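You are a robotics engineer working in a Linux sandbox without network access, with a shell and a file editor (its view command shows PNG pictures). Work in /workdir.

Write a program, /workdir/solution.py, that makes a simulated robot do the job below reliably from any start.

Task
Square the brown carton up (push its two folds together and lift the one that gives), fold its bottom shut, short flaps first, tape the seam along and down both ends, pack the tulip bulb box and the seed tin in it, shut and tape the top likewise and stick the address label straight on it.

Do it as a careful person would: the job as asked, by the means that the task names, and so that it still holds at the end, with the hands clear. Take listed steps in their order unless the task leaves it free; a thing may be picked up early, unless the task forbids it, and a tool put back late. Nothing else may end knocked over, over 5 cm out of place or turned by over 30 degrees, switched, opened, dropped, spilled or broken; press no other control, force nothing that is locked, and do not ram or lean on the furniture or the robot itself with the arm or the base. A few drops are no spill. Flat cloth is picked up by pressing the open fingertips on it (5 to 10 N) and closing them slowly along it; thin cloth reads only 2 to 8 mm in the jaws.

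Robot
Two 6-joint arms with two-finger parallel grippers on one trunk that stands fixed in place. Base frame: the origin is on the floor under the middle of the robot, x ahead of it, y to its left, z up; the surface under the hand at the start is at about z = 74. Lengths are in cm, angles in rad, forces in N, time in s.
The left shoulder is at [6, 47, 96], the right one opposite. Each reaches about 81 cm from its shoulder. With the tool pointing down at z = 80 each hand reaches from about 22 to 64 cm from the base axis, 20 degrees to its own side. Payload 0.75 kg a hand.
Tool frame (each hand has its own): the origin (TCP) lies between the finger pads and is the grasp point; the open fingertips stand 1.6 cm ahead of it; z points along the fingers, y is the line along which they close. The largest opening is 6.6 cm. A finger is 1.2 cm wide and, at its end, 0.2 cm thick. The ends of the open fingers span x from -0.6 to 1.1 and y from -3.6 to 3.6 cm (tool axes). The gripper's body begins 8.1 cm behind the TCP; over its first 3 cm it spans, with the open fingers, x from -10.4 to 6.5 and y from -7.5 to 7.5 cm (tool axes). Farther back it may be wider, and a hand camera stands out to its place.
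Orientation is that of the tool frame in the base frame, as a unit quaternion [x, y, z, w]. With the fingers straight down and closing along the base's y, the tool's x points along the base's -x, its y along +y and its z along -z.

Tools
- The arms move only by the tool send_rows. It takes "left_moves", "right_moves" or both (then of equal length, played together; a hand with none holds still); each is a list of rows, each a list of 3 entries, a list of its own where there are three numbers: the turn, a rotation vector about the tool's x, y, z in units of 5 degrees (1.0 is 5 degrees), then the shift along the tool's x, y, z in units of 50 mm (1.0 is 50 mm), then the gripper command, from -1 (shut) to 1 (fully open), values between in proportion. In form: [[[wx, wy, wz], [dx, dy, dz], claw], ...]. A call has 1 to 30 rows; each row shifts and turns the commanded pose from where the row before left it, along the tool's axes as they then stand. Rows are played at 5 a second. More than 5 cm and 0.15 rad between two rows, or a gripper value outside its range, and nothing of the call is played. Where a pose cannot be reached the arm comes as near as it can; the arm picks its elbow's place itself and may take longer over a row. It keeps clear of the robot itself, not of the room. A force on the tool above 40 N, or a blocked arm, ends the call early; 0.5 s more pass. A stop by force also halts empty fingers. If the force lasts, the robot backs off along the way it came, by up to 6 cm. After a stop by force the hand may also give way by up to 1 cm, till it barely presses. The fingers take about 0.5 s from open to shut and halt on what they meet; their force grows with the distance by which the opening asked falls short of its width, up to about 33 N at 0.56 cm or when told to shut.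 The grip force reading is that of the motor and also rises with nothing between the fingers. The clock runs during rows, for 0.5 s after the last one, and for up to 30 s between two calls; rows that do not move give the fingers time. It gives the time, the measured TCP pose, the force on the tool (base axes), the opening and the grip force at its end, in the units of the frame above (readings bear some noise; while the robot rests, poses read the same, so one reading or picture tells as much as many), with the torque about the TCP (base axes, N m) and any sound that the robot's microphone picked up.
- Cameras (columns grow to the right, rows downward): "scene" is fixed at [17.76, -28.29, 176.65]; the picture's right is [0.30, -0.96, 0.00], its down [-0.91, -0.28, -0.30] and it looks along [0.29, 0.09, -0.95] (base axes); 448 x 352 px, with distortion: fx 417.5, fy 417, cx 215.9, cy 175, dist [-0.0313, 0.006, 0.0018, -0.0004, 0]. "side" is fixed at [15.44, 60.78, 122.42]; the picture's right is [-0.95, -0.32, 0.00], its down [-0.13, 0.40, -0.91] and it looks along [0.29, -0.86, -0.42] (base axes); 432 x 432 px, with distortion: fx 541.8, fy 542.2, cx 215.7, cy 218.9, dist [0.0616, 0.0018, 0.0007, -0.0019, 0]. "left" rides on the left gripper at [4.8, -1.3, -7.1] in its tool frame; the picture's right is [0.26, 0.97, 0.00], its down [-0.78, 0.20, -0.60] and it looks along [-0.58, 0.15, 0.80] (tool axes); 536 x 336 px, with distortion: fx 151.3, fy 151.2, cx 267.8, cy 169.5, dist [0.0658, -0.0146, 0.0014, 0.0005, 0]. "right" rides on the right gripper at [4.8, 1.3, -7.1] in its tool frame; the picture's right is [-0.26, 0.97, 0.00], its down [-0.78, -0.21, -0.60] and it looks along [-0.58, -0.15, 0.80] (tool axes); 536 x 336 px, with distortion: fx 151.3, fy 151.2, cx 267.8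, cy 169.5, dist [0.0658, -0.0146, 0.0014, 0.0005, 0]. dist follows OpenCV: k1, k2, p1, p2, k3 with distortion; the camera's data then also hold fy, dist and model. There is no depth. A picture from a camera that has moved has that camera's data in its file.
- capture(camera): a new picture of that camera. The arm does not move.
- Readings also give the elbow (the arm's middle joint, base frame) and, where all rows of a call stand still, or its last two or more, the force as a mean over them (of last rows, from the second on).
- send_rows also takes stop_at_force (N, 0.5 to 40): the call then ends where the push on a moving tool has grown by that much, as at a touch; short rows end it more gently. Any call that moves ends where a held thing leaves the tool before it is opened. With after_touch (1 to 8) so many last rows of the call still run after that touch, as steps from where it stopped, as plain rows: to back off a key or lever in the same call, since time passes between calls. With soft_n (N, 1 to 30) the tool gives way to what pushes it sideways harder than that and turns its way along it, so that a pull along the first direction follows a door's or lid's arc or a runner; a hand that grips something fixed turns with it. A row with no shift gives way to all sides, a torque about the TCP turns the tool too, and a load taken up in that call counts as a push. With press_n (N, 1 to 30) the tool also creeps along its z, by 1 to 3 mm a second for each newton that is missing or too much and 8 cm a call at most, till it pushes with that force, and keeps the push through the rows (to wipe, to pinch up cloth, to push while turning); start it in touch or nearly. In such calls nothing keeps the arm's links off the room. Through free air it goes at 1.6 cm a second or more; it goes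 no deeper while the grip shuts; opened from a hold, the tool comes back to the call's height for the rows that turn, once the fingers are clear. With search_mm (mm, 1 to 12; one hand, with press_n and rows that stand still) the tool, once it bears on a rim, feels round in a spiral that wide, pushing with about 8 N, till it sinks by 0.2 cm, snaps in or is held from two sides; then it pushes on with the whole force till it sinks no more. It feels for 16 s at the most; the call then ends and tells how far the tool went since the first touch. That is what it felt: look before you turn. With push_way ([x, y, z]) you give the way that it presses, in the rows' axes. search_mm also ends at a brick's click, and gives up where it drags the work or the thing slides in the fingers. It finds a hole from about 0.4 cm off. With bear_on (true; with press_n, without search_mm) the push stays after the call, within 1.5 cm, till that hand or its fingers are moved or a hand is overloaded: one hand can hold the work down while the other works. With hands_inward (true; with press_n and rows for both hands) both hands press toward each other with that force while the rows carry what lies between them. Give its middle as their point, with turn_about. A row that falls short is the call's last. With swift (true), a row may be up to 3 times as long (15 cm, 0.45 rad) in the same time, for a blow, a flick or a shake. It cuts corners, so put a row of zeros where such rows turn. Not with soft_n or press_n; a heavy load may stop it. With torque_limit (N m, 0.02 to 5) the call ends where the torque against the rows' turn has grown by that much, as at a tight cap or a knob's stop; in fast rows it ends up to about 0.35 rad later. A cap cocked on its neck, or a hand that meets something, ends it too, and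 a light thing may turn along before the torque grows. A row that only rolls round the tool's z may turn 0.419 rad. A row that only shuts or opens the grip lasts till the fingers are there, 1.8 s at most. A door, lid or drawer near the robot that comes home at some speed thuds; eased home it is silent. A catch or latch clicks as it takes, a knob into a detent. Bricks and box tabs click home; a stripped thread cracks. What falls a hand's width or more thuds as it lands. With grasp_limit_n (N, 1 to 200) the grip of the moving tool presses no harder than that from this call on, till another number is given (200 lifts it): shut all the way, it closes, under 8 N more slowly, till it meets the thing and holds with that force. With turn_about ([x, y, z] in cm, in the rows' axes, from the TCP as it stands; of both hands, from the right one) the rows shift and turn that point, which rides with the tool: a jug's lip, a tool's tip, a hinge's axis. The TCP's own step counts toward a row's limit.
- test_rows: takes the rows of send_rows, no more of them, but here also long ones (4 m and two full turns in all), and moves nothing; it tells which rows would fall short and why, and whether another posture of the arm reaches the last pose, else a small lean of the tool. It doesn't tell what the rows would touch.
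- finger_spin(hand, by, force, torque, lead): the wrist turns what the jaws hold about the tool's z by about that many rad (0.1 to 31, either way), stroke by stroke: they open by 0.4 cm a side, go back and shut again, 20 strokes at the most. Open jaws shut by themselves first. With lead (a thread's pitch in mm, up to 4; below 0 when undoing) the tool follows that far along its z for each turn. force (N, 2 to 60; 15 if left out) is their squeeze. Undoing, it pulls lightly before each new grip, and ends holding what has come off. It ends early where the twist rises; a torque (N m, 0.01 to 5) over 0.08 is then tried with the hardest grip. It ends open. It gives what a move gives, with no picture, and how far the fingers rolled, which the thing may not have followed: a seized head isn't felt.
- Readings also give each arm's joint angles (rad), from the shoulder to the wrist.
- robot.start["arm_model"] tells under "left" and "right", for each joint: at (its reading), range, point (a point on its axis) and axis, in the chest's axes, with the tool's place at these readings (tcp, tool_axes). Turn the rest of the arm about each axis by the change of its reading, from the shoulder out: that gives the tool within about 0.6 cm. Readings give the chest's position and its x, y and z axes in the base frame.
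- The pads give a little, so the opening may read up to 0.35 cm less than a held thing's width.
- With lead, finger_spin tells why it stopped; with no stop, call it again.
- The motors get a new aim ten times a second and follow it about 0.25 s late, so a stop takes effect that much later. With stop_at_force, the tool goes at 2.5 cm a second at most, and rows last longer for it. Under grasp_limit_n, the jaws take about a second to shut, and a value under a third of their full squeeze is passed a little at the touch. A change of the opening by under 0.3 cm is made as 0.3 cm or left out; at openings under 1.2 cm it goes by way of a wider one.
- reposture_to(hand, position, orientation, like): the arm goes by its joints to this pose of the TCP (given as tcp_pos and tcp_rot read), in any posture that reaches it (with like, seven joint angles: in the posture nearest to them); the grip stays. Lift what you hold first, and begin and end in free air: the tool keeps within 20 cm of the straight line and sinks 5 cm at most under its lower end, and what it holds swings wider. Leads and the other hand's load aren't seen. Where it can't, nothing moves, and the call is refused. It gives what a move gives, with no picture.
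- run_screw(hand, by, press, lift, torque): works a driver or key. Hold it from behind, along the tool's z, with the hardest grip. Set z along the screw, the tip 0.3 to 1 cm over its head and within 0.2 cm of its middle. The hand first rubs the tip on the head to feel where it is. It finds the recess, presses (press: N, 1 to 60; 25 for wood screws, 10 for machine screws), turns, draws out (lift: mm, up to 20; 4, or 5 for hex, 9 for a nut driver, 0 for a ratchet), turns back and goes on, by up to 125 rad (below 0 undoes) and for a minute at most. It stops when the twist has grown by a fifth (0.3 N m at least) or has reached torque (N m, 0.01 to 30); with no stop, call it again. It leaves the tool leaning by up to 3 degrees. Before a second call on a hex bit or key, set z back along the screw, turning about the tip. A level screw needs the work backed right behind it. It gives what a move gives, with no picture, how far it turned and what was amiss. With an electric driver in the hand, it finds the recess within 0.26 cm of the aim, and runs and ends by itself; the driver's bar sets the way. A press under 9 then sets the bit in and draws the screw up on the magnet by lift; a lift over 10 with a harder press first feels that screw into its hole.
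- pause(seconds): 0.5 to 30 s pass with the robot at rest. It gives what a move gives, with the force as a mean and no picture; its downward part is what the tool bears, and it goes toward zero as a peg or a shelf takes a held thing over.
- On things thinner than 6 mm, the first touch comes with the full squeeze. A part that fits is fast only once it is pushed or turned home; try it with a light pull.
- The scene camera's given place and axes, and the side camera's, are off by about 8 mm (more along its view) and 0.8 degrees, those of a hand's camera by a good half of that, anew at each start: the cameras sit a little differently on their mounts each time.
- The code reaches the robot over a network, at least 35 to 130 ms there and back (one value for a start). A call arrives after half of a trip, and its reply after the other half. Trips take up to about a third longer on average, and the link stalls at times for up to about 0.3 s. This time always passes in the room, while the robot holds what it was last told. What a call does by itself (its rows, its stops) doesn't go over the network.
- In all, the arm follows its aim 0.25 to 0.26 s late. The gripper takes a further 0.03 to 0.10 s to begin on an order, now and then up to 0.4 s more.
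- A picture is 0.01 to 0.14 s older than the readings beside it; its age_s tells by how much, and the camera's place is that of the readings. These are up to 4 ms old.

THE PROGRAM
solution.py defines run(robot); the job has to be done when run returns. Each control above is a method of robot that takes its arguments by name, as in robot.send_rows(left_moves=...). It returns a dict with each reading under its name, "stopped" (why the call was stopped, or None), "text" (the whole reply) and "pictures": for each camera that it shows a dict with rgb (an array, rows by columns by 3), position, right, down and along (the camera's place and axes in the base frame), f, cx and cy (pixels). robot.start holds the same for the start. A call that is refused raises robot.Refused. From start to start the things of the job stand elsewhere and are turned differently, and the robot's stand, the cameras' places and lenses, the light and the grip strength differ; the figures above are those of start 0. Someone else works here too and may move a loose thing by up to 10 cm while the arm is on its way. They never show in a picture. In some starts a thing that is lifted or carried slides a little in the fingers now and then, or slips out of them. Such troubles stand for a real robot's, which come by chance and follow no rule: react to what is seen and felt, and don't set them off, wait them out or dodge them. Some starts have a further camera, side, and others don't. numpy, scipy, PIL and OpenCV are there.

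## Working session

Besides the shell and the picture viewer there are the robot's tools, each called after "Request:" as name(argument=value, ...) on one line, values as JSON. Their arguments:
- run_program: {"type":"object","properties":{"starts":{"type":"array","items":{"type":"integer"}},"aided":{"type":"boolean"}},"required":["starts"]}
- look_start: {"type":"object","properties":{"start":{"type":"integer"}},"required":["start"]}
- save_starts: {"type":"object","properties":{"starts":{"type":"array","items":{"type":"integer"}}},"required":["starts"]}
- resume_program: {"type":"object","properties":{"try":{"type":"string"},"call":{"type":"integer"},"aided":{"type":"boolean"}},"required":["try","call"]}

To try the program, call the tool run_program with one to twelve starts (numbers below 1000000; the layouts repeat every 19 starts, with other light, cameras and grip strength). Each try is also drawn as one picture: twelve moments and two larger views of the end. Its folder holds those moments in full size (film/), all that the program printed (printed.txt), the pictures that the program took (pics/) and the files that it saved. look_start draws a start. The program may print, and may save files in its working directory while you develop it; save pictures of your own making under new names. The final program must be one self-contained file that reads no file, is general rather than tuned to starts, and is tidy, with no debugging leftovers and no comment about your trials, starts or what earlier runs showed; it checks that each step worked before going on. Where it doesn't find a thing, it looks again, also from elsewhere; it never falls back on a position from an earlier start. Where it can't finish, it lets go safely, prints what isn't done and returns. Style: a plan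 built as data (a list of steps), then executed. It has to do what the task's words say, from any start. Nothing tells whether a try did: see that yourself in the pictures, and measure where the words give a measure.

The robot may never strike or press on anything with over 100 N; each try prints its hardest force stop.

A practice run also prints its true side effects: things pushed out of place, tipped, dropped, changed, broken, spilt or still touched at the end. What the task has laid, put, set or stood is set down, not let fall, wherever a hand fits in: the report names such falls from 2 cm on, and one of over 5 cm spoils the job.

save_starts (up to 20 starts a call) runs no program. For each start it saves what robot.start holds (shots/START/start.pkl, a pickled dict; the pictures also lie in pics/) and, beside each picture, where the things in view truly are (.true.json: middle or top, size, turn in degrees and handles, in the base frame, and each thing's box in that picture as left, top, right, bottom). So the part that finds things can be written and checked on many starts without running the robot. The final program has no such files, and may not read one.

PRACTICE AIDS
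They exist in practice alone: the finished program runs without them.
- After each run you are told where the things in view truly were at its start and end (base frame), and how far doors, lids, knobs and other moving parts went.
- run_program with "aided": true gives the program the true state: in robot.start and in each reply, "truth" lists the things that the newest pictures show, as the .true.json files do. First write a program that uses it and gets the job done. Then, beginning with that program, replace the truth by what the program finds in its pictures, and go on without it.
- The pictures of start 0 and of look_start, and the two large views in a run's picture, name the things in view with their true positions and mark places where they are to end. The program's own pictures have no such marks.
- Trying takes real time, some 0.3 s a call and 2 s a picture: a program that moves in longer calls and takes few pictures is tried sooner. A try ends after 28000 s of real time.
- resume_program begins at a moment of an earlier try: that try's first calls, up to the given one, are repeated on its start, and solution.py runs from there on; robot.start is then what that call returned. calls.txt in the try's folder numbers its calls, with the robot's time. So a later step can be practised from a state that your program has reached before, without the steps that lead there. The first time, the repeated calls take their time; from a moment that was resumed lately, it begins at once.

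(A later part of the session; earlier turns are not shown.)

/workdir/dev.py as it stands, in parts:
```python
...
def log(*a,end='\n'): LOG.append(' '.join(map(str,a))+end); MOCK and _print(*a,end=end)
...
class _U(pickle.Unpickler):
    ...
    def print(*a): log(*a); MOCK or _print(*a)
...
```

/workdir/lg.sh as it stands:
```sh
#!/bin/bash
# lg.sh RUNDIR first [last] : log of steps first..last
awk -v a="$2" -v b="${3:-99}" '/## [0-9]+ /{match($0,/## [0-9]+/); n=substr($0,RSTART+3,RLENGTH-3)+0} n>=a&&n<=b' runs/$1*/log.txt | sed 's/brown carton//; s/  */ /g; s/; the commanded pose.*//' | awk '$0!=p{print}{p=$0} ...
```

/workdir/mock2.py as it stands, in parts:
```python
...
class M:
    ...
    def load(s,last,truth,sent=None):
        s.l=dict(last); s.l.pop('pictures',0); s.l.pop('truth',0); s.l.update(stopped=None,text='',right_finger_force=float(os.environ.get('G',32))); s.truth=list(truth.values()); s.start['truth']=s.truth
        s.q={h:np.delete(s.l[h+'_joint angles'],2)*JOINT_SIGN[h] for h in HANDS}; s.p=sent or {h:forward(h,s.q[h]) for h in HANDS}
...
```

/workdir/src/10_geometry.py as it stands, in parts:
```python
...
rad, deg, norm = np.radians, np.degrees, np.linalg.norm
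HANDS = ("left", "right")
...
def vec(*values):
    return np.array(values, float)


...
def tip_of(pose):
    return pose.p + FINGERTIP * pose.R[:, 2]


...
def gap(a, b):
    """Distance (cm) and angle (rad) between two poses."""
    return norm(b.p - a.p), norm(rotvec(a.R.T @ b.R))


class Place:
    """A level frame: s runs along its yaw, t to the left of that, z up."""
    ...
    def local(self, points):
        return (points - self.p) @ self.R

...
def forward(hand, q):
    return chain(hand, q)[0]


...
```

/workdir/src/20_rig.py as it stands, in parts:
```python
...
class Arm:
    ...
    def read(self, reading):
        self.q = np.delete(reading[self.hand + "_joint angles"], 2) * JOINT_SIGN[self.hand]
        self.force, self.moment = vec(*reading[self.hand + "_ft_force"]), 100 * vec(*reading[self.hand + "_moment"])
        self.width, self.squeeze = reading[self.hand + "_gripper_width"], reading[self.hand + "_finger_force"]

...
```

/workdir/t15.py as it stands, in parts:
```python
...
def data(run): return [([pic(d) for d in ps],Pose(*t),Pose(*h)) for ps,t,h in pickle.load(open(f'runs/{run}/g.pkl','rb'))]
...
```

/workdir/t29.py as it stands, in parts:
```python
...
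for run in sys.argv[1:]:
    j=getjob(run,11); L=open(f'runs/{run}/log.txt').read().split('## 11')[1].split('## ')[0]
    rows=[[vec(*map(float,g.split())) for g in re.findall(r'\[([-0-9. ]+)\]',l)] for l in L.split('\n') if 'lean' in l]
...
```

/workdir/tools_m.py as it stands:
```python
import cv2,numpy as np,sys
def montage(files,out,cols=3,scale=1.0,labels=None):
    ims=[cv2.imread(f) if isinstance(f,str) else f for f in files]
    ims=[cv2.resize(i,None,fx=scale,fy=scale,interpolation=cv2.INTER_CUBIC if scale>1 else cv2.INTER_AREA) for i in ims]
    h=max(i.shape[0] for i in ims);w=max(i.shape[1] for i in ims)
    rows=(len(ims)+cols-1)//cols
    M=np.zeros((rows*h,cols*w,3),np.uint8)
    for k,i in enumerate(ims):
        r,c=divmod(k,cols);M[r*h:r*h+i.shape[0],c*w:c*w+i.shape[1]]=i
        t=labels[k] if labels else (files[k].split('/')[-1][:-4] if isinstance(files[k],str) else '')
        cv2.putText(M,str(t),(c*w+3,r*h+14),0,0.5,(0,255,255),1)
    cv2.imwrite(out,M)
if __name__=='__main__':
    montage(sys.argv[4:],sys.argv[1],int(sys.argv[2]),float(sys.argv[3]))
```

```bash
cd /workdir && cat t23.py; python3 t23.py 102 5 | head -60
```

```text
import numpy as np,glob,cv2,sys
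from collections import defaultdict
exec(open('src/10_geometry.py').read())
np.set_printoptions(suppress=True,precision=1,linewidth=200,formatter={'float':lambda x:f"{x:5.1f}"})
G=defaultdict(list)
for f in sorted(glob.glob(f'runs/{sys.argv[1]}*/data.npy')):
    D=np.load(f); seen=defaultdict(int)
    for r in D[(norm(D[:,27:30],axis=1)>1.1)&(norm(D[:,33:36],axis=1)==0)]:
        st=int(r[0]); st={18:8,19:9,20:10}.get(st,st)
        if st in (2,3,15,16) or len(sys.argv)>2 and str(st) not in sys.argv[2:]: continue
        hand=HANDS[int(r[2])]; R=turn(Z,-82 if st<8 else -61); k=(st,hand[0],round(norm(r[27:29]),1),round(r[29],1)); seen[k,r[0]]+=1
        if seen[k,r[0]]>(4 if st==14 else 2): continue
        P,Q=forward(hand,r[3:9]),forward(hand,r[15:21])
        G[k+(seen[k,r[0]],)].append(np.r_[r[27:30]@R,-r[21:24]@R,(tip_of(P)-tip_of(Q))@R,deg(rotvec(P.R@Q.R.T))@R])
for k,v in sorted(G.items(),key=lambda kv:kv[0][0]):
    v=np.array(v); m=v.mean(0); print(k[0],k[1],len(v),'push',m[:3],'F',m[3:6],'err',m[6:9],'sd',v[:,6:9].std(0).max().round(1),'rot',m[9:])
5 l 12 push [  0.0   0.0 -11.0] F [ -0.5  -0.2  -2.9] err [ -0.1  -0.0  -0.0] sd 0.1 rot [  0.0   0.2  -0.2]
5 l 12 push [  0.0   0.0 -11.0] F [ -0.2  -0.3  -3.7] err [ -0.1  -0.0  -0.0] sd 0.1 rot [  0.1   0.1  -0.2]
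5 l 12 push [ 24.4  -2.3 -11.8] F [ 21.0  -1.4  -2.8] err [ -0.1  -0.0   0.0] sd 0.2 rot [  0.0   0.3  -0.4]
5 r 12 push [-30.6   2.9   0.0] F [-22.6   1.3   2.2] err [ -0.7   0.5   0.5] sd 0.2 rot [  0.8   0.4   0.5]
5 r 11 push [-30.5   3.3   0.0] F [-22.0   1.8   1.8] err [ -0.7   0.6   0.7] sd 0.3 rot [  1.3   0.6   0.4]
5 l 12 push [  9.5  -0.9  -7.6] F [  8.5  -0.4  -0.3] err [ -0.0  -0.1   0.0] sd 0.2 rot [  0.1   0.2  -0.4]
5 r 12 push [-11.8   1.1   0.0] F [ -7.4   0.4   1.2] err [ -0.6   0.6   0.9] sd 0.6 rot [  1.7   0.5   0.4]
5 l 12 push [  4.7  -0.4  -6.3] F [ -3.3  -3.2   3.3] err [  0.2  -0.4   0.0] sd 0.2 rot [  0.1   0.1  -0.6]
5 r 12 push [ -5.9   0.5   0.0] F [ -2.9   2.0   0.9] err [ -0.6   0.3   0.9] sd 0.2 rot [  1.6   0.6   0.5]
5 l 4 push [ 26.2  -0.3 -12.3] F [ 19.6  -1.4  -4.8] err [ -0.0  -0.1   0.0] sd 0.1 rot [  0.1   0.2  -0.5]
5 r 4 push [-32.8   0.4   0.0] F [-23.9  -1.0   2.4] err [ -0.6   0.2   0.5] sd 0.2 rot [  0.5   0.5   0.3]
5 r 3 push [-32.7   1.4   0.0] F [-23.0   0.6   1.7] err [ -0.6   0.2   0.5] sd 0.2 rot [  0.6   0.8  -0.0]
5 l 3 push [  9.5  -0.4  -7.6] F [ 10.4   0.6   0.9] err [ -0.1  -0.2   0.0] sd 0.1 rot [ -0.0   0.4  -0.6]
5 r 3 push [-11.9   0.5   0.0] F [ -8.0  -0.9  -0.1] err [ -0.5   0.8   1.1] sd 0.4 rot [  2.0   0.4   0.5]
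5 r 2 push [  0.0   0.0  -9.0] F [ -2.2   3.6 -25.6] err [  0.1   0.2   0.5] sd 0.1 rot [  0.4   0.2   0.1]
5 r 2 push [  0.0   0.0  -9.0] F [ -5.9  11.5 -25.1] err [ -0.1  -0.0   0.5] sd 0.4 rot [ -0.1   0.1  -0.8]
5 l 2 push [ 24.7   2.1 -11.8] F [ 13.3   3.7  -1.4] err [  0.9  -1.8   0.4] sd 1.7 rot [ -0.0  -0.5  -2.0]
5 l 1 push [ 26.3   2.1 -12.3] F [  0.8   1.5   1.5] err [  1.8  -2.8   0.7] sd 0.0 rot [  0.0  -1.9  -2.4]
5 l 1 push [ 28.0   0.4 -12.7] F [ 26.1  -0.3  -3.4] err [ -0.2  -0.1  -0.0] sd 0.0 rot [  0.1   0.7  -0.7]
5 r 1 push [-35.0  -0.6   0.0] F [-28.0  -3.1   2.4] err [ -0.7   0.4   0.4] sd 0.0 rot [  0.7   0.4   0.4]
5 l 1 push [ 28.0   0.4 -12.7] F [  1.4   0.9   1.0] err [  2.2  -4.1   0.7] sd 0.0 rot [ -0.3  -1.7  -2.9]
5 l 1 push [ 29.6   1.6 -13.1] F [ 26.4   1.3  -2.6] err [ -0.2  -0.1  -0.1] sd 0.0 rot [ -0.0   0.4  -0.4]
5 r 1 push [-36.9  -2.0   0.0] F [-27.8  -0.2   2.5] err [ -0.6   0.3   0.3] sd 0.0 rot [  0.3   0.5   0.7]
5 r 1 push [-36.9  -2.0   0.0] F [-27.2  -1.2   0.7] err [ -0.6   0.5   0.7] sd 0.0 rot [  1.0   1.0   0.6]
```

```bash
cd /workdir && cat > t24.py <<'E'
import numpy as np,glob,cv2,sys,re
exec(open('src/10_geometry.py').read())
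np.set_printoptions(suppress=True,precision=1,linewidth=200,formatter={'float':lambda x:f"{x:5.1f}"})
for f in sorted(glob.glob(f'runs/{sys.argv[1]}*/data.npy')):
    D=np.load(f); log=open(f.replace('data.npy','log.txt')).read()
    bl=[int(n) for n in re.findall(r"\[ (\d+) \[.stopped[^\]]*blocked",log)]
    for r in D[(D[:,0]==5)&(D[:,2]==1)&(norm(D[:,27:30],axis=1)>20)]:
        P,C=forward('right',r[3:9]),forward('right',r[9:15])
        print(f[5:16],int(r[1]),'NEXT BLOCKED' if r[1]+1 in bl else '            ','gap %.1f %.1f'%(gap(P,C)[0],deg(gap(P,C)[1])),deg(r[9:15]-r[3:9]),r[21:24])
E
python3 t24.py 102 | awk 'NR%1==0' | cut -c1-130 | sort -k1,1 -s | awk '{k=$1} {print}' | grep -E "BLOCKED|start(22|31|33|20|21)" | head -50; grep -n "STIFFNESS\|FRICTION\|SAG" src/10_geometry.py
```

```text
102_start20 126              gap 3.9 4.6 [  6.0  -0.8  -0.4   2.5  -0.4  -0.2] [ -0.2 -25.0  -2.8]
102_start20 127              gap 4.1 4.0 [  6.1  -0.7  -0.7   2.4  -0.1   0.8] [  0.2 -22.0  -1.9]
102_start20 128              gap 3.8 3.7 [  5.5  -0.5  -0.0   3.3  -0.1  -0.3] [  2.3 -23.6   1.0]
102_start21 142              gap 3.1 3.5 [  5.3  -1.0  -0.8   1.4  -0.1   1.2] [ -0.1 -22.8  -2.6]
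102_start21 143              gap 3.3 3.5 [  5.7  -0.8  -1.0   1.5   0.4   1.3] [  0.1 -23.0  -2.9]
102_start21 144              gap 3.0 2.1 [  5.1  -0.6  -0.0   2.5   0.2   1.4] [  2.0 -25.1   1.7]
102_start22 137              gap 3.8 4.7 [  5.9  -0.7  -0.9   2.5  -0.4  -0.3] [ -0.1 -24.2  -2.6]
102_start22 138              gap 4.2 4.7 [  6.2  -0.8  -1.4   2.5  -0.1   0.2] [  0.7 -24.5  -2.3]
102_start22 139              gap 3.8 4.0 [  5.8  -0.8  -0.5   3.2  -0.1  -0.2] [  3.9 -26.4  -0.6]
102_start22 163              gap 4.2 5.0 [  6.6  -0.9  -0.3   2.9   0.1  -0.5] [  4.8 -24.6  -1.4]
102_start22 164              gap 4.4 5.0 [  6.7  -1.1  -0.6   3.1   0.1  -0.2] [  0.2 -26.8  -1.8]
102_start22 165              gap 4.3 4.6 [  6.5  -0.9  -0.1   3.4   0.3  -0.4] [  3.1 -28.8  -0.3]
102_start31 117              gap 4.1 4.0 [  6.3  -0.7  -0.3   3.0   0.2   0.1] [  0.7 -25.7  -2.2]
102_start31 118              gap 4.4 3.8 [  6.7  -0.8  -0.5   3.0   0.3   1.0] [ -0.4 -25.3  -1.5]
102_start31 119              gap 4.2 3.9 [  6.1  -0.5  -0.3   4.0   0.5  -0.2] [  0.0 -29.1   1.2]
102_start31 141              gap 4.3 4.1 [  6.6  -0.5  -0.2   3.3   0.1   0.1] [  1.1 -26.5  -1.8]
102_start31 142              gap 4.6 4.2 [  6.9  -0.6  -0.5   3.1  -0.1   0.7] [ -0.7 -25.0  -1.9]
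102_start31 143              gap 4.4 4.2 [  6.4  -0.1  -0.4   4.0   0.1  -0.2] [ -1.6 -28.2   2.2]
102_start33 129 NEXT BLOCKED gap 4.9 4.9 [  6.9  -0.6   0.1   3.3   0.3  -0.2] [  6.3 -24.1  -2.0]
102_start33 169 NEXT BLOCKED gap 5.1 4.6 [  7.1  -0.4  -0.1   3.4   0.5   0.3] [  5.1 -24.8  -3.1]
102_start33 208 NEXT BLOCKED gap 4.8 4.8 [  7.1  -0.6   0.0   3.3   0.3  -0.0] [  7.0 -27.3  -2.4]
102_start33 232              gap 5.1 4.1 [  6.8  -0.6   0.4   3.8   0.3   0.3] [  4.1 -27.5  -2.5]
102_start33 233              gap 5.4 4.0 [  7.4  -0.6   0.5   3.2   0.2   1.6] [  5.0 -26.8  -0.7]
102_start33 234              gap 5.1 4.3 [  6.5   0.5   0.4   3.9   0.6   0.7] [  0.9 -24.8   3.5]
158:STIFFNESS = vec(80, 320, 320, 60, 200, 11)  # N m / rad
159:FRICTION = rad(vec(0.1, 0.75, 0.55, 0.2, 0.25, 0.2))  # how far a joint rests short of its aim
160:SAG = rad(vec(0, 0.9, 0.5, 0, 0, 0))
```

```bash
cd /workdir && W=170 ./lg.sh 102_start20 7 10 | head -50; echo; echo ---- 29;  W=170 ./lg.sh 102_start29 7 10 | head -50
```

```text
## 7 stand the carton bottom up
 see lying carton (38.1,-5.0,-91) [84.1] m=0.90 #168 | 
 pinch [13 0]
 l tip [ 21.6 41.9 104.4] err [-0.23 -0.03 0.01] [-0.1 0.2 -0.1] F [0. 0. 1.] w 6.55
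 r tip [ 31.4 -17.1 89.5] err [0.09 0.37 0.11] [-0.1 -0.4 0.3] F [ 0. -2. 4.] w 0.35
 l tip [ 21.6 41.9 104.4] err [-0.23 -0.03 0.01] [-0.1 0.2 -0.1] F [-1. 2. 2.] w 6.55
 r tip [45.4 -8.3 92.7] err [0.14 0. 0.2 ] [-0. -0.2 0.4] F [ 5. 4. 11.] w 0.27
 see standing carton (39.2,-11.9,-60) [ 3.3 -2. 7.4 -1.2 0.3 0. -0.3] m=0.34 #183 | wall [-0.4 -8.1 -5.2] -0.3
== 8 call 183 t 320
## 8 fold the bottom's short flaps
 see standing carton (39.2,-11.9,-60) [ 3.3 -2.1 7.5 -1.3 0.3 0. -0.3] m=0.34 #183 | wall [-0.4 -8.1 -5.2] -0.3
 l tip [36.1 -6.4 95.9] err [-0.32 -0.14 0.21] [-0.2 0.1 -0.1] F [-6. 10. -0.] w 6.55
 r tip [ 42.4 -17.5 95.9] err [ 0.45 -0.67 0.13] [ 0.1 -0.5 -0.4] F [ 6. -2. 2.] w 6.59
 leftB=43 leftW=88 rightB=41 c=[ 38.7 -11.9 86.6] yaw=-58 ez=0.00 a=[ 0. 0. -1.]
 l tip [36.2 -6.7 91.4] err [-0.1 -0.4 0.46] [-0.6 -0.6 -0.9] F [ 3. -5. 4.] w 6.55
 r tip [ 42.2 -17.2 91.4] err [-0.48 0.69 0.43] [0.8 0. 0.1] F [0. 3. 6.] w 6.55
 leftB=92 leftW=88 rightB=93 c=[ 38.6 -11.9 86.6] yaw=-58 ez=0.00 a=[ 0. 0. -1.]
 see standing carton (39.6,-11.9,-59) [ 1.8 -4.8 10.2 53. 53. -0. -0.6] m=0.49 #199 | wall [-0.5 -8.5 -5.2] -0.7
== 9 call 199 t 344
## 9 fold the bottom's far long flap
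 l tip [31.8 1. 93.7] err [-0.17 -0.09 0.19] [-0.2 -0.1 0.1] F [ 2. -4. -2.] w 0.0
 r tip [ 37.3 -13.3 89.6] err [ 0.13 -0.15 -0.41] [ 0. -0.2 -0.8] F [1. 2. 4.] w 4.17
 leftB=91 leftW=89 rightB=95 c=[ 38.7 -12.1 86.6] yaw=-58 ez=0.00 a=[ 0. 0. -1.]
 [ 227 ['stopped in row 3 (left hand): the force on the tool passed its limit at 40 N (the readings are from after the stop)
Trouble with 'fold the bottom's far long flap': stopped in row 3 (left hand): the force on the tool passed its limit at 40 N (the readings are from after the stop)
## 8 fold the bottom's short flaps
 see standing carton (36.9,-15.1,-72) [ 2.4 -0.4 0.3 8.4 4.9 0. -1.1] m=0.31 #235 | backB=7 rightB=81 c=[ 30.8 -16.5 81.9] yaw=-71 ez=0.00 a=[0.95 0.32 0. ]
 l tip [34.9 -9. 95.9] err [ 0.06 -0.09 -0.07] [-0.2 -0.1 -0.2] F [-3. 7. -2.] w 6.59
 r tip [ 38.8 -21.2 95.9] err [-0.4 0.47 0.25] [0.1 0.1 0.7] F [1. 0. 3.] w 6.59
 backB=7 leftB=54 leftW=88 rightB=81 c=[ 30.8 -16.5 81.9] yaw=-71 ez=0.00 a=[0.95 0.32 0. ]
 l tip [35. -9.4 91.4] err [ 0.1 0.05 -0.63] [ 0.6 0.4 -0.3] F [ 3. -5. -0.] w 6.59
 r tip [ 38.7 -20.9 91.4] err [0.02 0.02 0.14] [ 0.2 -0.1 0.1] F [1. 0. 2.] w 6.59
 backB=7 leftB=54 leftW=88 rightB=81 c=[ 30.8 -16.5 81.9] yaw=-71 ez=0.00 a=[0.95 0.32 0. ]
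 see standing carton (36.8,-14.9,-73) [-0.1 0.5 0.3 53. 53. 0. -1.1] m=0.28 #250 | backB=7 rightB=81 c=[ 30.8 -16.5 81.9] yaw=-71 ez=0.00 a=[0.95 0.32 0. ]
## 9 fold the bottom's far long flap
Trouble with 'fold the bottom's far long flap': the left hand cannot work at [ 35. -6. 105.]
## 8 fold the bottom's short flaps
 see standing carton (36.9,-15.1,-73) [ 2.4 -0.2 0.3 8.4 4.8 0. -1.1] m=0.31 #254 | backB=7 rightB=81 c=[ 30.8 -16.5 81.9] yaw=-71 ez=0.00 a=[0.95 0.32 0. ]
 l tip [34.9 -9. 95.9] err [-0.12 -0.16 0.19] [ 0. -0.4 0. ] F [-4. 7. -1.] w 6.59
 r tip [ 38.8 -21.2 95.9] err [-0.45 0.53 -0.12] [0.5 0.2 0.8] F [0. 0. 2.] w 6.59
 backB=7 leftB=54 leftW=88 rightB=81 c=[ 30.8 -16.5 81.9] yaw=-71 ez=0.00 a=[0.95 0.32 0. ]
 l tip [35. -9.4 91.4] err [-0.02 0.08 -0.36] [ 0.6 0.2 -0. ] F [ 3. -4. 0.] w 6.59
 r tip [ 38.7 -20.9 91.4] err [0.06 0.05 0.02] [ 0.1 -0. 0.2] F [0. 1. 2.] w 6.59
 backB=7 leftB=54 leftW=88 rightB=81 c=[ 30.8 -16.5 81.9] yaw=-71 ez=0.00 a=[0.95 0.32 0. ]
 see standing carton (36.8,-15.0,-73) [-0. 0.3 0.3 53. 53. 0. -1.1] m=0.28 #270 | backB=7 rightB=81 c=[ 30.8 -16.5 81.9] yaw=-71 ez=0.00 a=[0.95 0.32 0. ]
 see standing carton (35.4,-15.5,-74) [ 0.1 0. 0. 53. 53. -0.1 0.1] m=0.21 #276 | backB=7 rightB=81 c=[ 30.8 -16.5 81.9] yaw=-71 ez=0.00 a=[0.95 0.32 0. ]
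 see standing carton (33.9,-16.3,-72) [-0.1 1. 0. 53. 53. -0.8 -0. ] m=0.28 #280 | backB=7 rightB=81 c=[ 30.8 -16.5 81.9] yaw=-71 ez=0.00 a=[0.95 0.32 0. ]
## 9 fold the bottom's far long flap
Trouble with 'fold the bottom's far long flap': the left hand cannot work at [ 32. -8. 105.]
GAVE UP at 9

---- 29
## 7 stand the carton bottom up
 see lying carton (36.9,-2.3,-73) [88.3] m=0.96 #207 | front err [0.1 0.4] -0.2
 pinch [13 0]
 l tip [ 20. 41.6 104.1] err [-0.19 0.05 -0.2 ] [-0.1 0.4 -0.2] F [0. 0. 2.] w 6.6
 r tip [ 33.9 -14.8 89.5] err [ 0.27 0.11 -0.12] [ 0.1 -0.1 0.2] F [-2. -2. 3.] w 0.34
 l tip [ 20. 41.6 104.1] err [-0.18 0.09 -0.2 ] [ 0. 0.4 -0.1] F [0. 1. 1.] w 6.6
 r tip [44. -8.1 92.8] err [ 0.19 -0.08 -0.11] [ 0.3 0.3 -0.4] F [2. 2. 4.] w 0.27
 see standing carton (36.7,-11.1,-62) [ 2.3 1.7 -1.4 6.3 -2.6 0.5 0.2] m=0.41 #224 | wall [ 0.2 -7.6 -5.2] 1.0
== 8 call 224 t 392
## 8 fold the bottom's short flaps
 see standing carton (36.7,-11.1,-62) [ 2.4 1.8 -1.4 6.4 -2.7 0.5 0.2] m=0.41 #224 | wall [ 0.2 -7.6 -5.2] 1.0
 l tip [33.7 -5.4 95.9] err [-0.18 -0.12 0.14] [ 0.1 0.1 -0.4] F [-4. 8. 1.] w 6.6
 r tip [ 39.7 -16.7 95.9] err [ 0.3 -0.33 0.72] [ 0.2 -0.9 -0.2] F [ 3. -3. 2.] w 6.6
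 leftB=45 leftW=88 rightB=38 c=[ 37.1 -10.8 86.6] yaw=-61 ez=0.00 a=[ 0. 0. -1.]
 l tip [33.9 -5.7 91.4] err [-0.06 -0.38 0.28] [-0.8 -0.6 -0.3] F [ 3. -5. 5.] w 6.6
 r tip [ 39.5 -16.4 91.4] err [-0.57 0.8 0.55] [0.7 0.3 0.1] F [0. 2. 6.] w 6.6
 leftB=94 leftW=88 rightB=88 c=[ 37.1 -10.8 86.6] yaw=-61 ez=0.00 a=[ 0. 0. -1.]
 see standing carton (37.0,-10.7,-60) [ 2. 0.5 -1.5 53. 53. 0.3 0.2] m=0.47 #240 | wall [-0.1 -7.6 -5.2] 0.1
== 9 call 240 t 417
## 9 fold the bottom's far long flap
 l tip [29.5 2.3 93.7] err [-0.38 -0.02 0.06] [-0.1 0. -0.3] F [ 3. -4. -2.] w 0.0
 r tip [ 34.7 -12.1 89.6] err [ 0.13 -0.19 -0.23] [ 0. -0.2 -0.4] F [0. 2. 6.] w 4.25
 leftB=91 leftW=88 rightB=90 c=[ 37. -10.9 86.6] yaw=-59 ez=0.00 a=[ 0. 0. -1.]
 l tip [39.6 -4.6 91.6] err [2.75 1.65 0.72] [-1.1 2.5 4.9] F [ 5. 0. 14.] w 6.56
 r tip [ 38.7 -19. 103.6] err [ 0.16 -0.15 -0.05] [-0.1 -0.1 0. ] F [ 2. 1. -3.] w 1.8
 backB=19 backT=-11 frontT=12 leftB=79 leftW=89 rightB=84 c=[ 35.4 -11.9 86.5] yaw=-57 ez=0.00 a=[ 0. 0. -1.]
== 10 call 275 t 477
## 10 fold the bottom's near long flap
 [ 284 ['stopped in row 4 (left hand): the arm was blocked (hand on something outside)
Trouble with 'fold the bottom's near long flap': stopped in row 4 (left hand): the arm was blocked (hand on something outside)
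## 8 fold the bottom's short flaps
 see standing carton (45.3,-8.0,-5) [-3.4 1.5 0. 0. -0.2 -0. -0.2] m=0.12 #291 | wall [-4.6 -9.2 -5.2] 59.5
 see standing carton (41.4,-11.0,-65) [-0.7 0. 0.7 -0.3 0. 0. 0. ] m=0.17 #297 | wall [ 4.5 -3.9 -5.2] -0.3
 see standing carton (38.0,-19.0,-118) [-0.9 1.8 0. 0. 0. 0. 0.1] m=0.19 #301 | wall [-2.9 0.6 -5.2] -53.0
Trouble with 'fold the bottom's short flaps': the standing carton is not to be seen
GAVE UP at 8
```

```bash
cd /workdir && cat sv.py; ls runs/102_start29 runs/102_start29/film; ls runs/102_start29/pics | tail -12; sed -n '255,286p' runs/102_start29/calls.txt | cut -c1-200;  sed -n '220,228p' runs/102_start20/calls.txt | cut -c1-200
```

```text
# sv.py RUN cols scale [filter regex] [first:last] -> v/a.png
import sys,glob,re
from tools_m import *
r=glob.glob(f'runs/{sys.argv[1].zfill(3)}*')[0]
F=[f for f in sorted(glob.glob(r+'/pics/*.png')) if '/000_' not in f and re.search(sys.argv[4] if len(sys.argv)>4 else '',f.split('/')[-1])]
if len(sys.argv)>5: F=eval('F['+sys.argv[5]+']')
print(len(F)); montage(F,'v/a.png',int(sys.argv[2]),float(sys.argv[3]))
runs/102_start29:
calls.txt
ck_1.bin
ck_10.bin
ck_2.bin
ck_3.bin
ck_4.bin
ck_5.bin
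ck_6.bin
ck_7.bin
ck_8.bin
ck_9.bin
data.npy
film
film.png
log.txt
pics
printed.txt
solution.py

runs/102_start29/film:
00_0s.png
01_35s.png
02_63s.png
03_113s.png
04_151s.png
05_181s.png
06_245s.png
07_294s.png
08_342s.png
09_417s.png
10_457s.png
11_522s.png
270_scene.json
270_scene.png
293_scene.json
293_scene.png
306_scene.json
306_scene.png
322_scene.json
322_scene.png
326_left.json
326_left.png
331_right.json
331_right.png
255 449.5 s send_rows
256 450.8 s send_rows
257 452.1 s send_rows
258 453.2 s send_rows
259 454.2 s send_rows
260 455.8 s send_rows
261 457.2 s send_rows
262 457.4 s capture
263 461.6 s send_rows
264 462.6 s send_rows
265 463.6 s send_rows
266 464.6 s send_rows
267 465.4 s send_rows
268 466.8 s send_rows
269 468.2 s send_rows
270 469.7 s send_rows
271 471.0 s send_rows
272 472.0 s send_rows
273 474.0 s send_rows
274 477.4 s send_rows
275 477.5 s capture
276 478.8 s send_rows
277 482.1 s send_rows
278 483.5 s send_rows
279 484.5 s send_rows
280 485.5 s send_rows
281 486.6 s send_rows
282 487.4 s send_rows
283 488.9 s send_rows
284 490.7 s send_rows
285 491.9 s send_rows
286 493.4 s send_rows
220 388.8 s send_rows
221 390.2 s send_rows
222 391.6 s send_rows
223 393.0 s send_rows
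224 394.2 s send_rows
225 395.2 s send_rows
226 397.4 s send_rows
227 398.5 s send_rows
228 399.5 s send_rows
```

```bash
cd /workdir && python3 - <<'E'
from PIL import Image
import glob
ims=[]
for f in ['runs/102_start29/pics/293_scene.png','runs/102_start29/pics/306_scene.png']+sorted(glob.glob('runs/102_start20/pics/2[56]*_scene.png'))[:2]:
    im=Image.open(f); print(f,im.size); ims.append(im.crop((70,110,270,290)).resize((500,450),Image.LANCZOS))
W=Image.new('RGB',(1000,900))
for i,m in enumerate(ims): W.paste(m,(500*(i%2),450*(i//2)))
W.save('v/a.png')
E
cat > t25.py <<'E'
# t25.py RUNDIR step hand : tip, error and force per call in the box frame
import numpy as np,glob,cv2,sys,re
exec(open('src/10_geometry.py').read())
np.set_printoptions(suppress=True,precision=1,linewidth=200,formatter={'float':lambda x:f"{x:5.1f}"})
for d in sorted(glob.glob(f'runs/{sys.argv[1]}')):
    st=int(sys.argv[2]); D=np.load(d+'/data.npy'); log=open(d+'/log.txt').read().split(f'## {st} ')
    if len(log)<2: continue
    x,y,a=map(float,re.findall(r"see standing carton \((.*?)\)",log[0])[-1].split(',')); B=Place(vec(x,y,91.8 if st<14 else 84.7),a)
    D=D[(D[:,0]==st)&np.isin(D[:,2],[ 'lr'.index(c) for c in sys.argv[3]])]; print(d)
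    if len(sys.argv)>4: D=eval('D['+sys.argv[4]+']')
    for r in D:
        h=HANDS[int(r[2])]; P,Q=forward(h,r[3:9]),forward(h,r[15:21])
        print(int(r[1]),h[0],B.local(tip_of(Q)),'err',(tip_of(P)-tip_of(Q))@B.R,'push',r[27:30]@B.R,'F',-r[21:24]@B.R)
E
python3 t25.py 102_start29 9 lr '-13:'; python3 t25.py 102_start20 9 lr '(D[:,1]>219)&(D[:,1]<228)';  python3 t25.py 102_start21 9 lr '-13:'
```

```text
runs/102_start29/pics/293_scene.png (448, 352)
runs/102_start29/pics/306_scene.png (448, 352)
runs/102_start20/pics/264_scene.png (448, 352)
runs/102_start29
261 l [-15.2  -0.6   1.7] err [ -0.2  -0.3   0.1] push [  0.0   0.0   0.0] F [ -5.1  -0.2   2.1]
263 l [ -4.0  12.3   5.3] err [  0.3  -0.2  -0.0] push [  0.0   0.0   0.0] F [  5.9   1.4  -0.1]
264 l [ -4.0  12.3   5.3] err [ -0.1  -0.2  -0.6] push [  0.0   0.0   0.0] F [ -6.9  -1.6   2.4]
265 l [ -4.0  12.3   5.3] err [  0.0   0.1  -0.2] push [  0.0   0.0   0.0] F [ -5.5  -2.5   1.8]
266 l [ -4.0  12.3   5.3] err [ -0.0  -0.0   0.4] push [  0.0   0.0   0.0] F [ -3.5  -0.7   1.7]
267 l [ -4.0  10.8   5.3] err [ -0.1   0.1   0.1] push [  0.0   0.0   0.0] F [ -7.2  -2.1   1.9]
268 l [ -4.0   8.6   5.1] err [ -0.3  -0.3  -0.0] push [  0.0  -8.5  -3.1] F [ -0.9  -7.3  -0.3]
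269 l [ -4.0   6.4   3.7] err [ -0.3   0.1   0.5] push [  0.0  -6.4  -6.4] F [ -2.2  -6.1  -4.7]
270 l [ -4.0   5.0   1.5] err [  0.1   2.5   1.1] push [  0.0  -3.1  -8.5] F [  0.3  -8.0 -15.9]
271 l [ -4.1   4.7  -0.4] err [ -0.1   4.3   1.0] push [ -0.0  -0.0  -9.0] F [ -1.9  -8.8 -13.6]
272 l [ -4.1   4.7  -0.4] err [ -0.1   4.5   0.8] push [  0.0   0.0 -13.0] F [ -0.7  -8.6 -16.1]
273 r [  0.1  -2.9  -2.0] err [  0.2  -0.4  -0.9] push [  0.0   0.0  -4.0] F [ -1.0   2.9  -6.5]
274 r [  8.0  -2.9  12.0] err [  0.2   0.1  -0.1] push [  0.0   0.0   0.0] F [ -0.4  -1.9   3.0]
runs/102_start20
220 l [ -4.6  11.8   6.5] err [  0.2  -0.1  -0.7] push [  0.0   0.0   0.0] F [ -7.6  -2.2   0.9]
221 l [ -4.5   9.7   6.3] err [ -0.2  -0.5  -0.6] push [  0.0  -8.5  -3.1] F [ -4.7  -8.5   0.2]
222 l [ -4.4   7.5   5.0] err [ -0.2   1.1   0.4] push [  0.0  -6.4  -6.4] F [  0.1  -9.9  -6.5]
223 l [ -4.3   6.2   2.9] err [ -0.1   2.5   2.4] push [  0.0  -3.1  -8.5] F [ 12.4  -7.8 -23.7]
224 l [ -4.2   6.0   1.0] err [  0.3   2.9   4.3] push [  0.0  -0.0  -9.0] F [ 17.4  -4.0 -31.3]
225 l [ -4.2   6.0   1.0] err [  0.3   2.9   4.4] push [  0.0   0.0 -13.0] F [ 13.8  -4.3 -34.5]
226 r [ -0.7  -2.5  -2.3] err [  0.6  -0.4  -1.0] push [  0.0   0.0  -4.0] F [ -1.3   2.4  -0.2]
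runs/102_start21
235 r [  0.2  -2.6  -0.6] err [  0.3  -0.0   0.2] push [  0.0   0.0   0.0] F [  3.1  -3.6  -1.9]
236 r [  0.2  -2.6  -2.2] err [  0.2   0.1   0.7] push [  0.0   0.0  -4.0] F [ -1.7  -0.1 -11.4]
237 l [-15.4  -2.3   1.8] err [  0.1   0.0   0.2] push [  0.0   0.0   0.0] F [ -3.7  -1.7   2.5]
239 l [ -4.5  10.9   4.3] err [ -0.0   0.1  -0.1] push [  0.0   0.0   0.0] F [  2.3   1.2  -0.4]
240 l [ -4.5  10.9   4.3] err [ -0.0   0.1  -0.1] push [  0.0   0.0   0.0] F [ -2.3  -1.2   4.0]
241 l [ -4.5   9.4   4.4] err [ -0.1   0.2  -0.2] push [  0.0   0.0   0.0] F [ -8.1  -5.9   0.2]
242 l [ -4.5   7.2   4.2] err [ -0.3   1.6  -0.0] push [  0.1  -8.5  -3.1] F [ -0.3 -13.1  -2.1]
243 l [ -4.5   4.9   3.0] err [ -0.4   3.3   1.2] push [  0.0  -6.4  -6.4] F [  4.2 -12.1  -9.7]
244 l [ -4.5   3.5   0.9] err [ -0.1   3.1   2.1] push [  0.0  -3.1  -8.5] F [ -0.1  -8.7 -13.2]
245 l [ -4.5   3.1  -0.9] err [  0.0  -0.2   0.1] push [ -0.0  -0.0  -9.0] F [  2.5  -0.7 -13.3]
246 l [ -4.5   3.1  -0.9] err [  0.0  -0.2   0.2] push [  0.0   0.0 -13.0] F [  3.3   0.2 -15.8]
247 r [  0.2  -2.6  -2.2] err [  0.2  -0.3  -0.4] push [  0.0   0.0  -4.0] F [ -1.4   0.9  -0.4]
248 r [  8.4  -2.6  11.9] err [ -0.3  -0.2   0.1] push [  0.0   0.0   0.0] F [  0.1  -0.1   2.4]
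```

View /workdir/v/a.png

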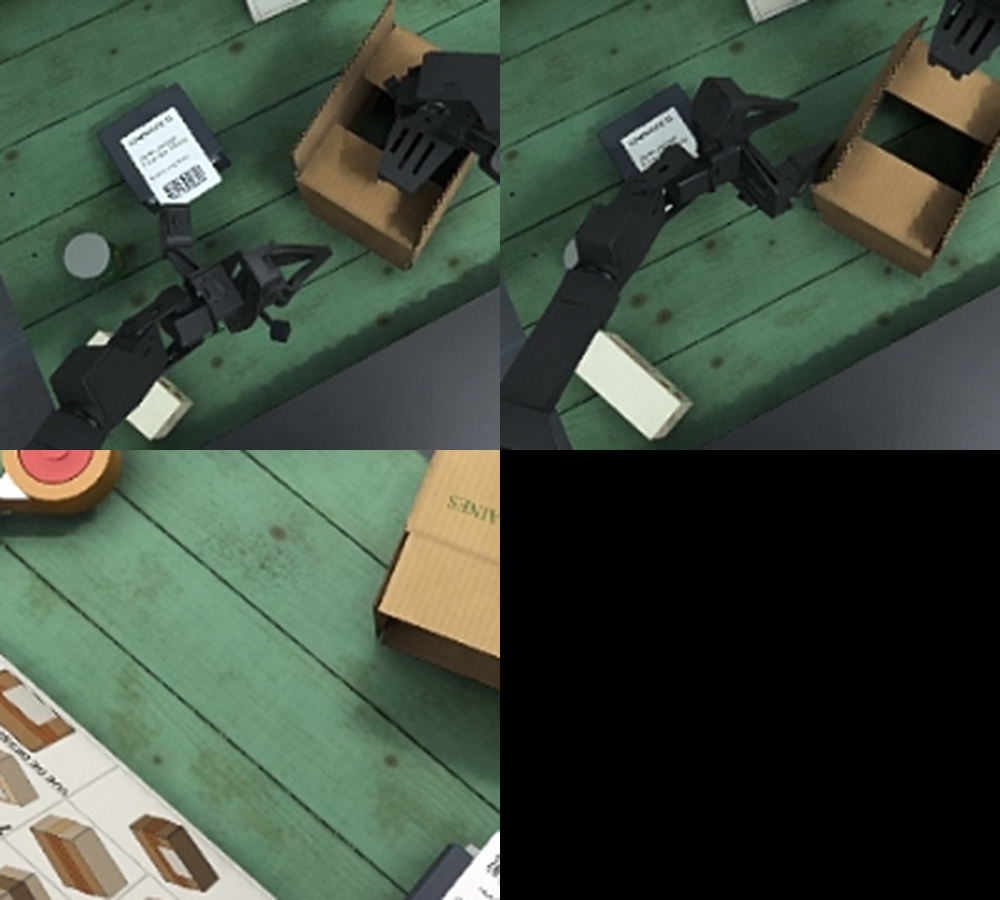

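```bash
cd /workdir; cat > t26.py <<'E'
import numpy as np,glob,cv2,sys,re
exec(open('src/10_geometry.py').read())
np.set_printoptions(suppress=True,precision=1,linewidth=200,formatter={'float':lambda x:f"{x:4.1f}"})
for d in sorted(sum([glob.glob(f'runs/{a}_*') for a in sys.argv[1:]],[])):
  for st in (9,10,19,20):
    D=np.load(d+'/data.npy'); B=Place(vec(0,0,0),-60)
    D=D[(D[:,0]==st)&(D[:,2]==0)&(np.abs(norm(D[:,27:30],axis=1)-9)<0.01)][:4]
    if len(D): print(d[5:],st,*[((tip_of(forward('left',r[3:9]))-tip_of(forward('left',r[15:21])))@B.R)[1:] for r in D])
E
python3 t26.py 100 101 102
```

```text
101_start14 9 [ 0.1 -0.3] [ 0.3  0.0] [-0.8 -0.4] [-0.6  0.1]
101_start3 9 [ 0.2 -0.8] [ 0.7 -0.2] [-0.8 -0.6] [-0.7  0.1]
101_start6 9 [ 0.9 -0.9] [ 1.1 -0.7] [-0.5 -0.8] [-0.1  0.2]
102_start20 9 [-0.5 -0.6] [ 1.1  0.4] [ 2.5  2.4] [ 2.9  4.3]
102_start21 9 [ 1.6 -0.0] [ 3.3  1.2] [ 3.1  2.1] [-0.2  0.1]
102_start22 9 [ 0.5 -0.8] [ 1.2 -0.2] [ 1.6 -0.1] [-0.5  0.2]
102_start23 9 [ 0.8 -0.8] [ 1.1 -0.3] [-0.6 -0.8] [-0.3  0.3]
102_start26 9 [-0.2 -0.2] [-0.0 -0.1] [-0.7 -0.5] [-0.4  0.1]
102_start29 9 [-0.3 -0.0] [ 0.1  0.5] [ 2.5  1.1] [ 4.3  1.0]
102_start30 9 [ 0.1 -0.2] [ 0.1 -0.1] [-0.0  0.0] [ 0.0  0.3]
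102_start31 9 [-0.1 -0.2] [ 0.4  0.2] [-0.7 -0.4] [-0.6  0.1]
102_start33 9 [ 0.6 -0.8] [ 1.1 -0.4] [-0.7 -0.8] [-0.5  0.3]
102_start34 9 [ 1.3 -0.3] [ 3.1  0.8] [ 1.5  0.2] [-0.2  0.1]
102_start35 9 [ 0.6 -0.9] [ 0.9 -0.6] [-0.7 -0.7] [-0.4  0.2]
```

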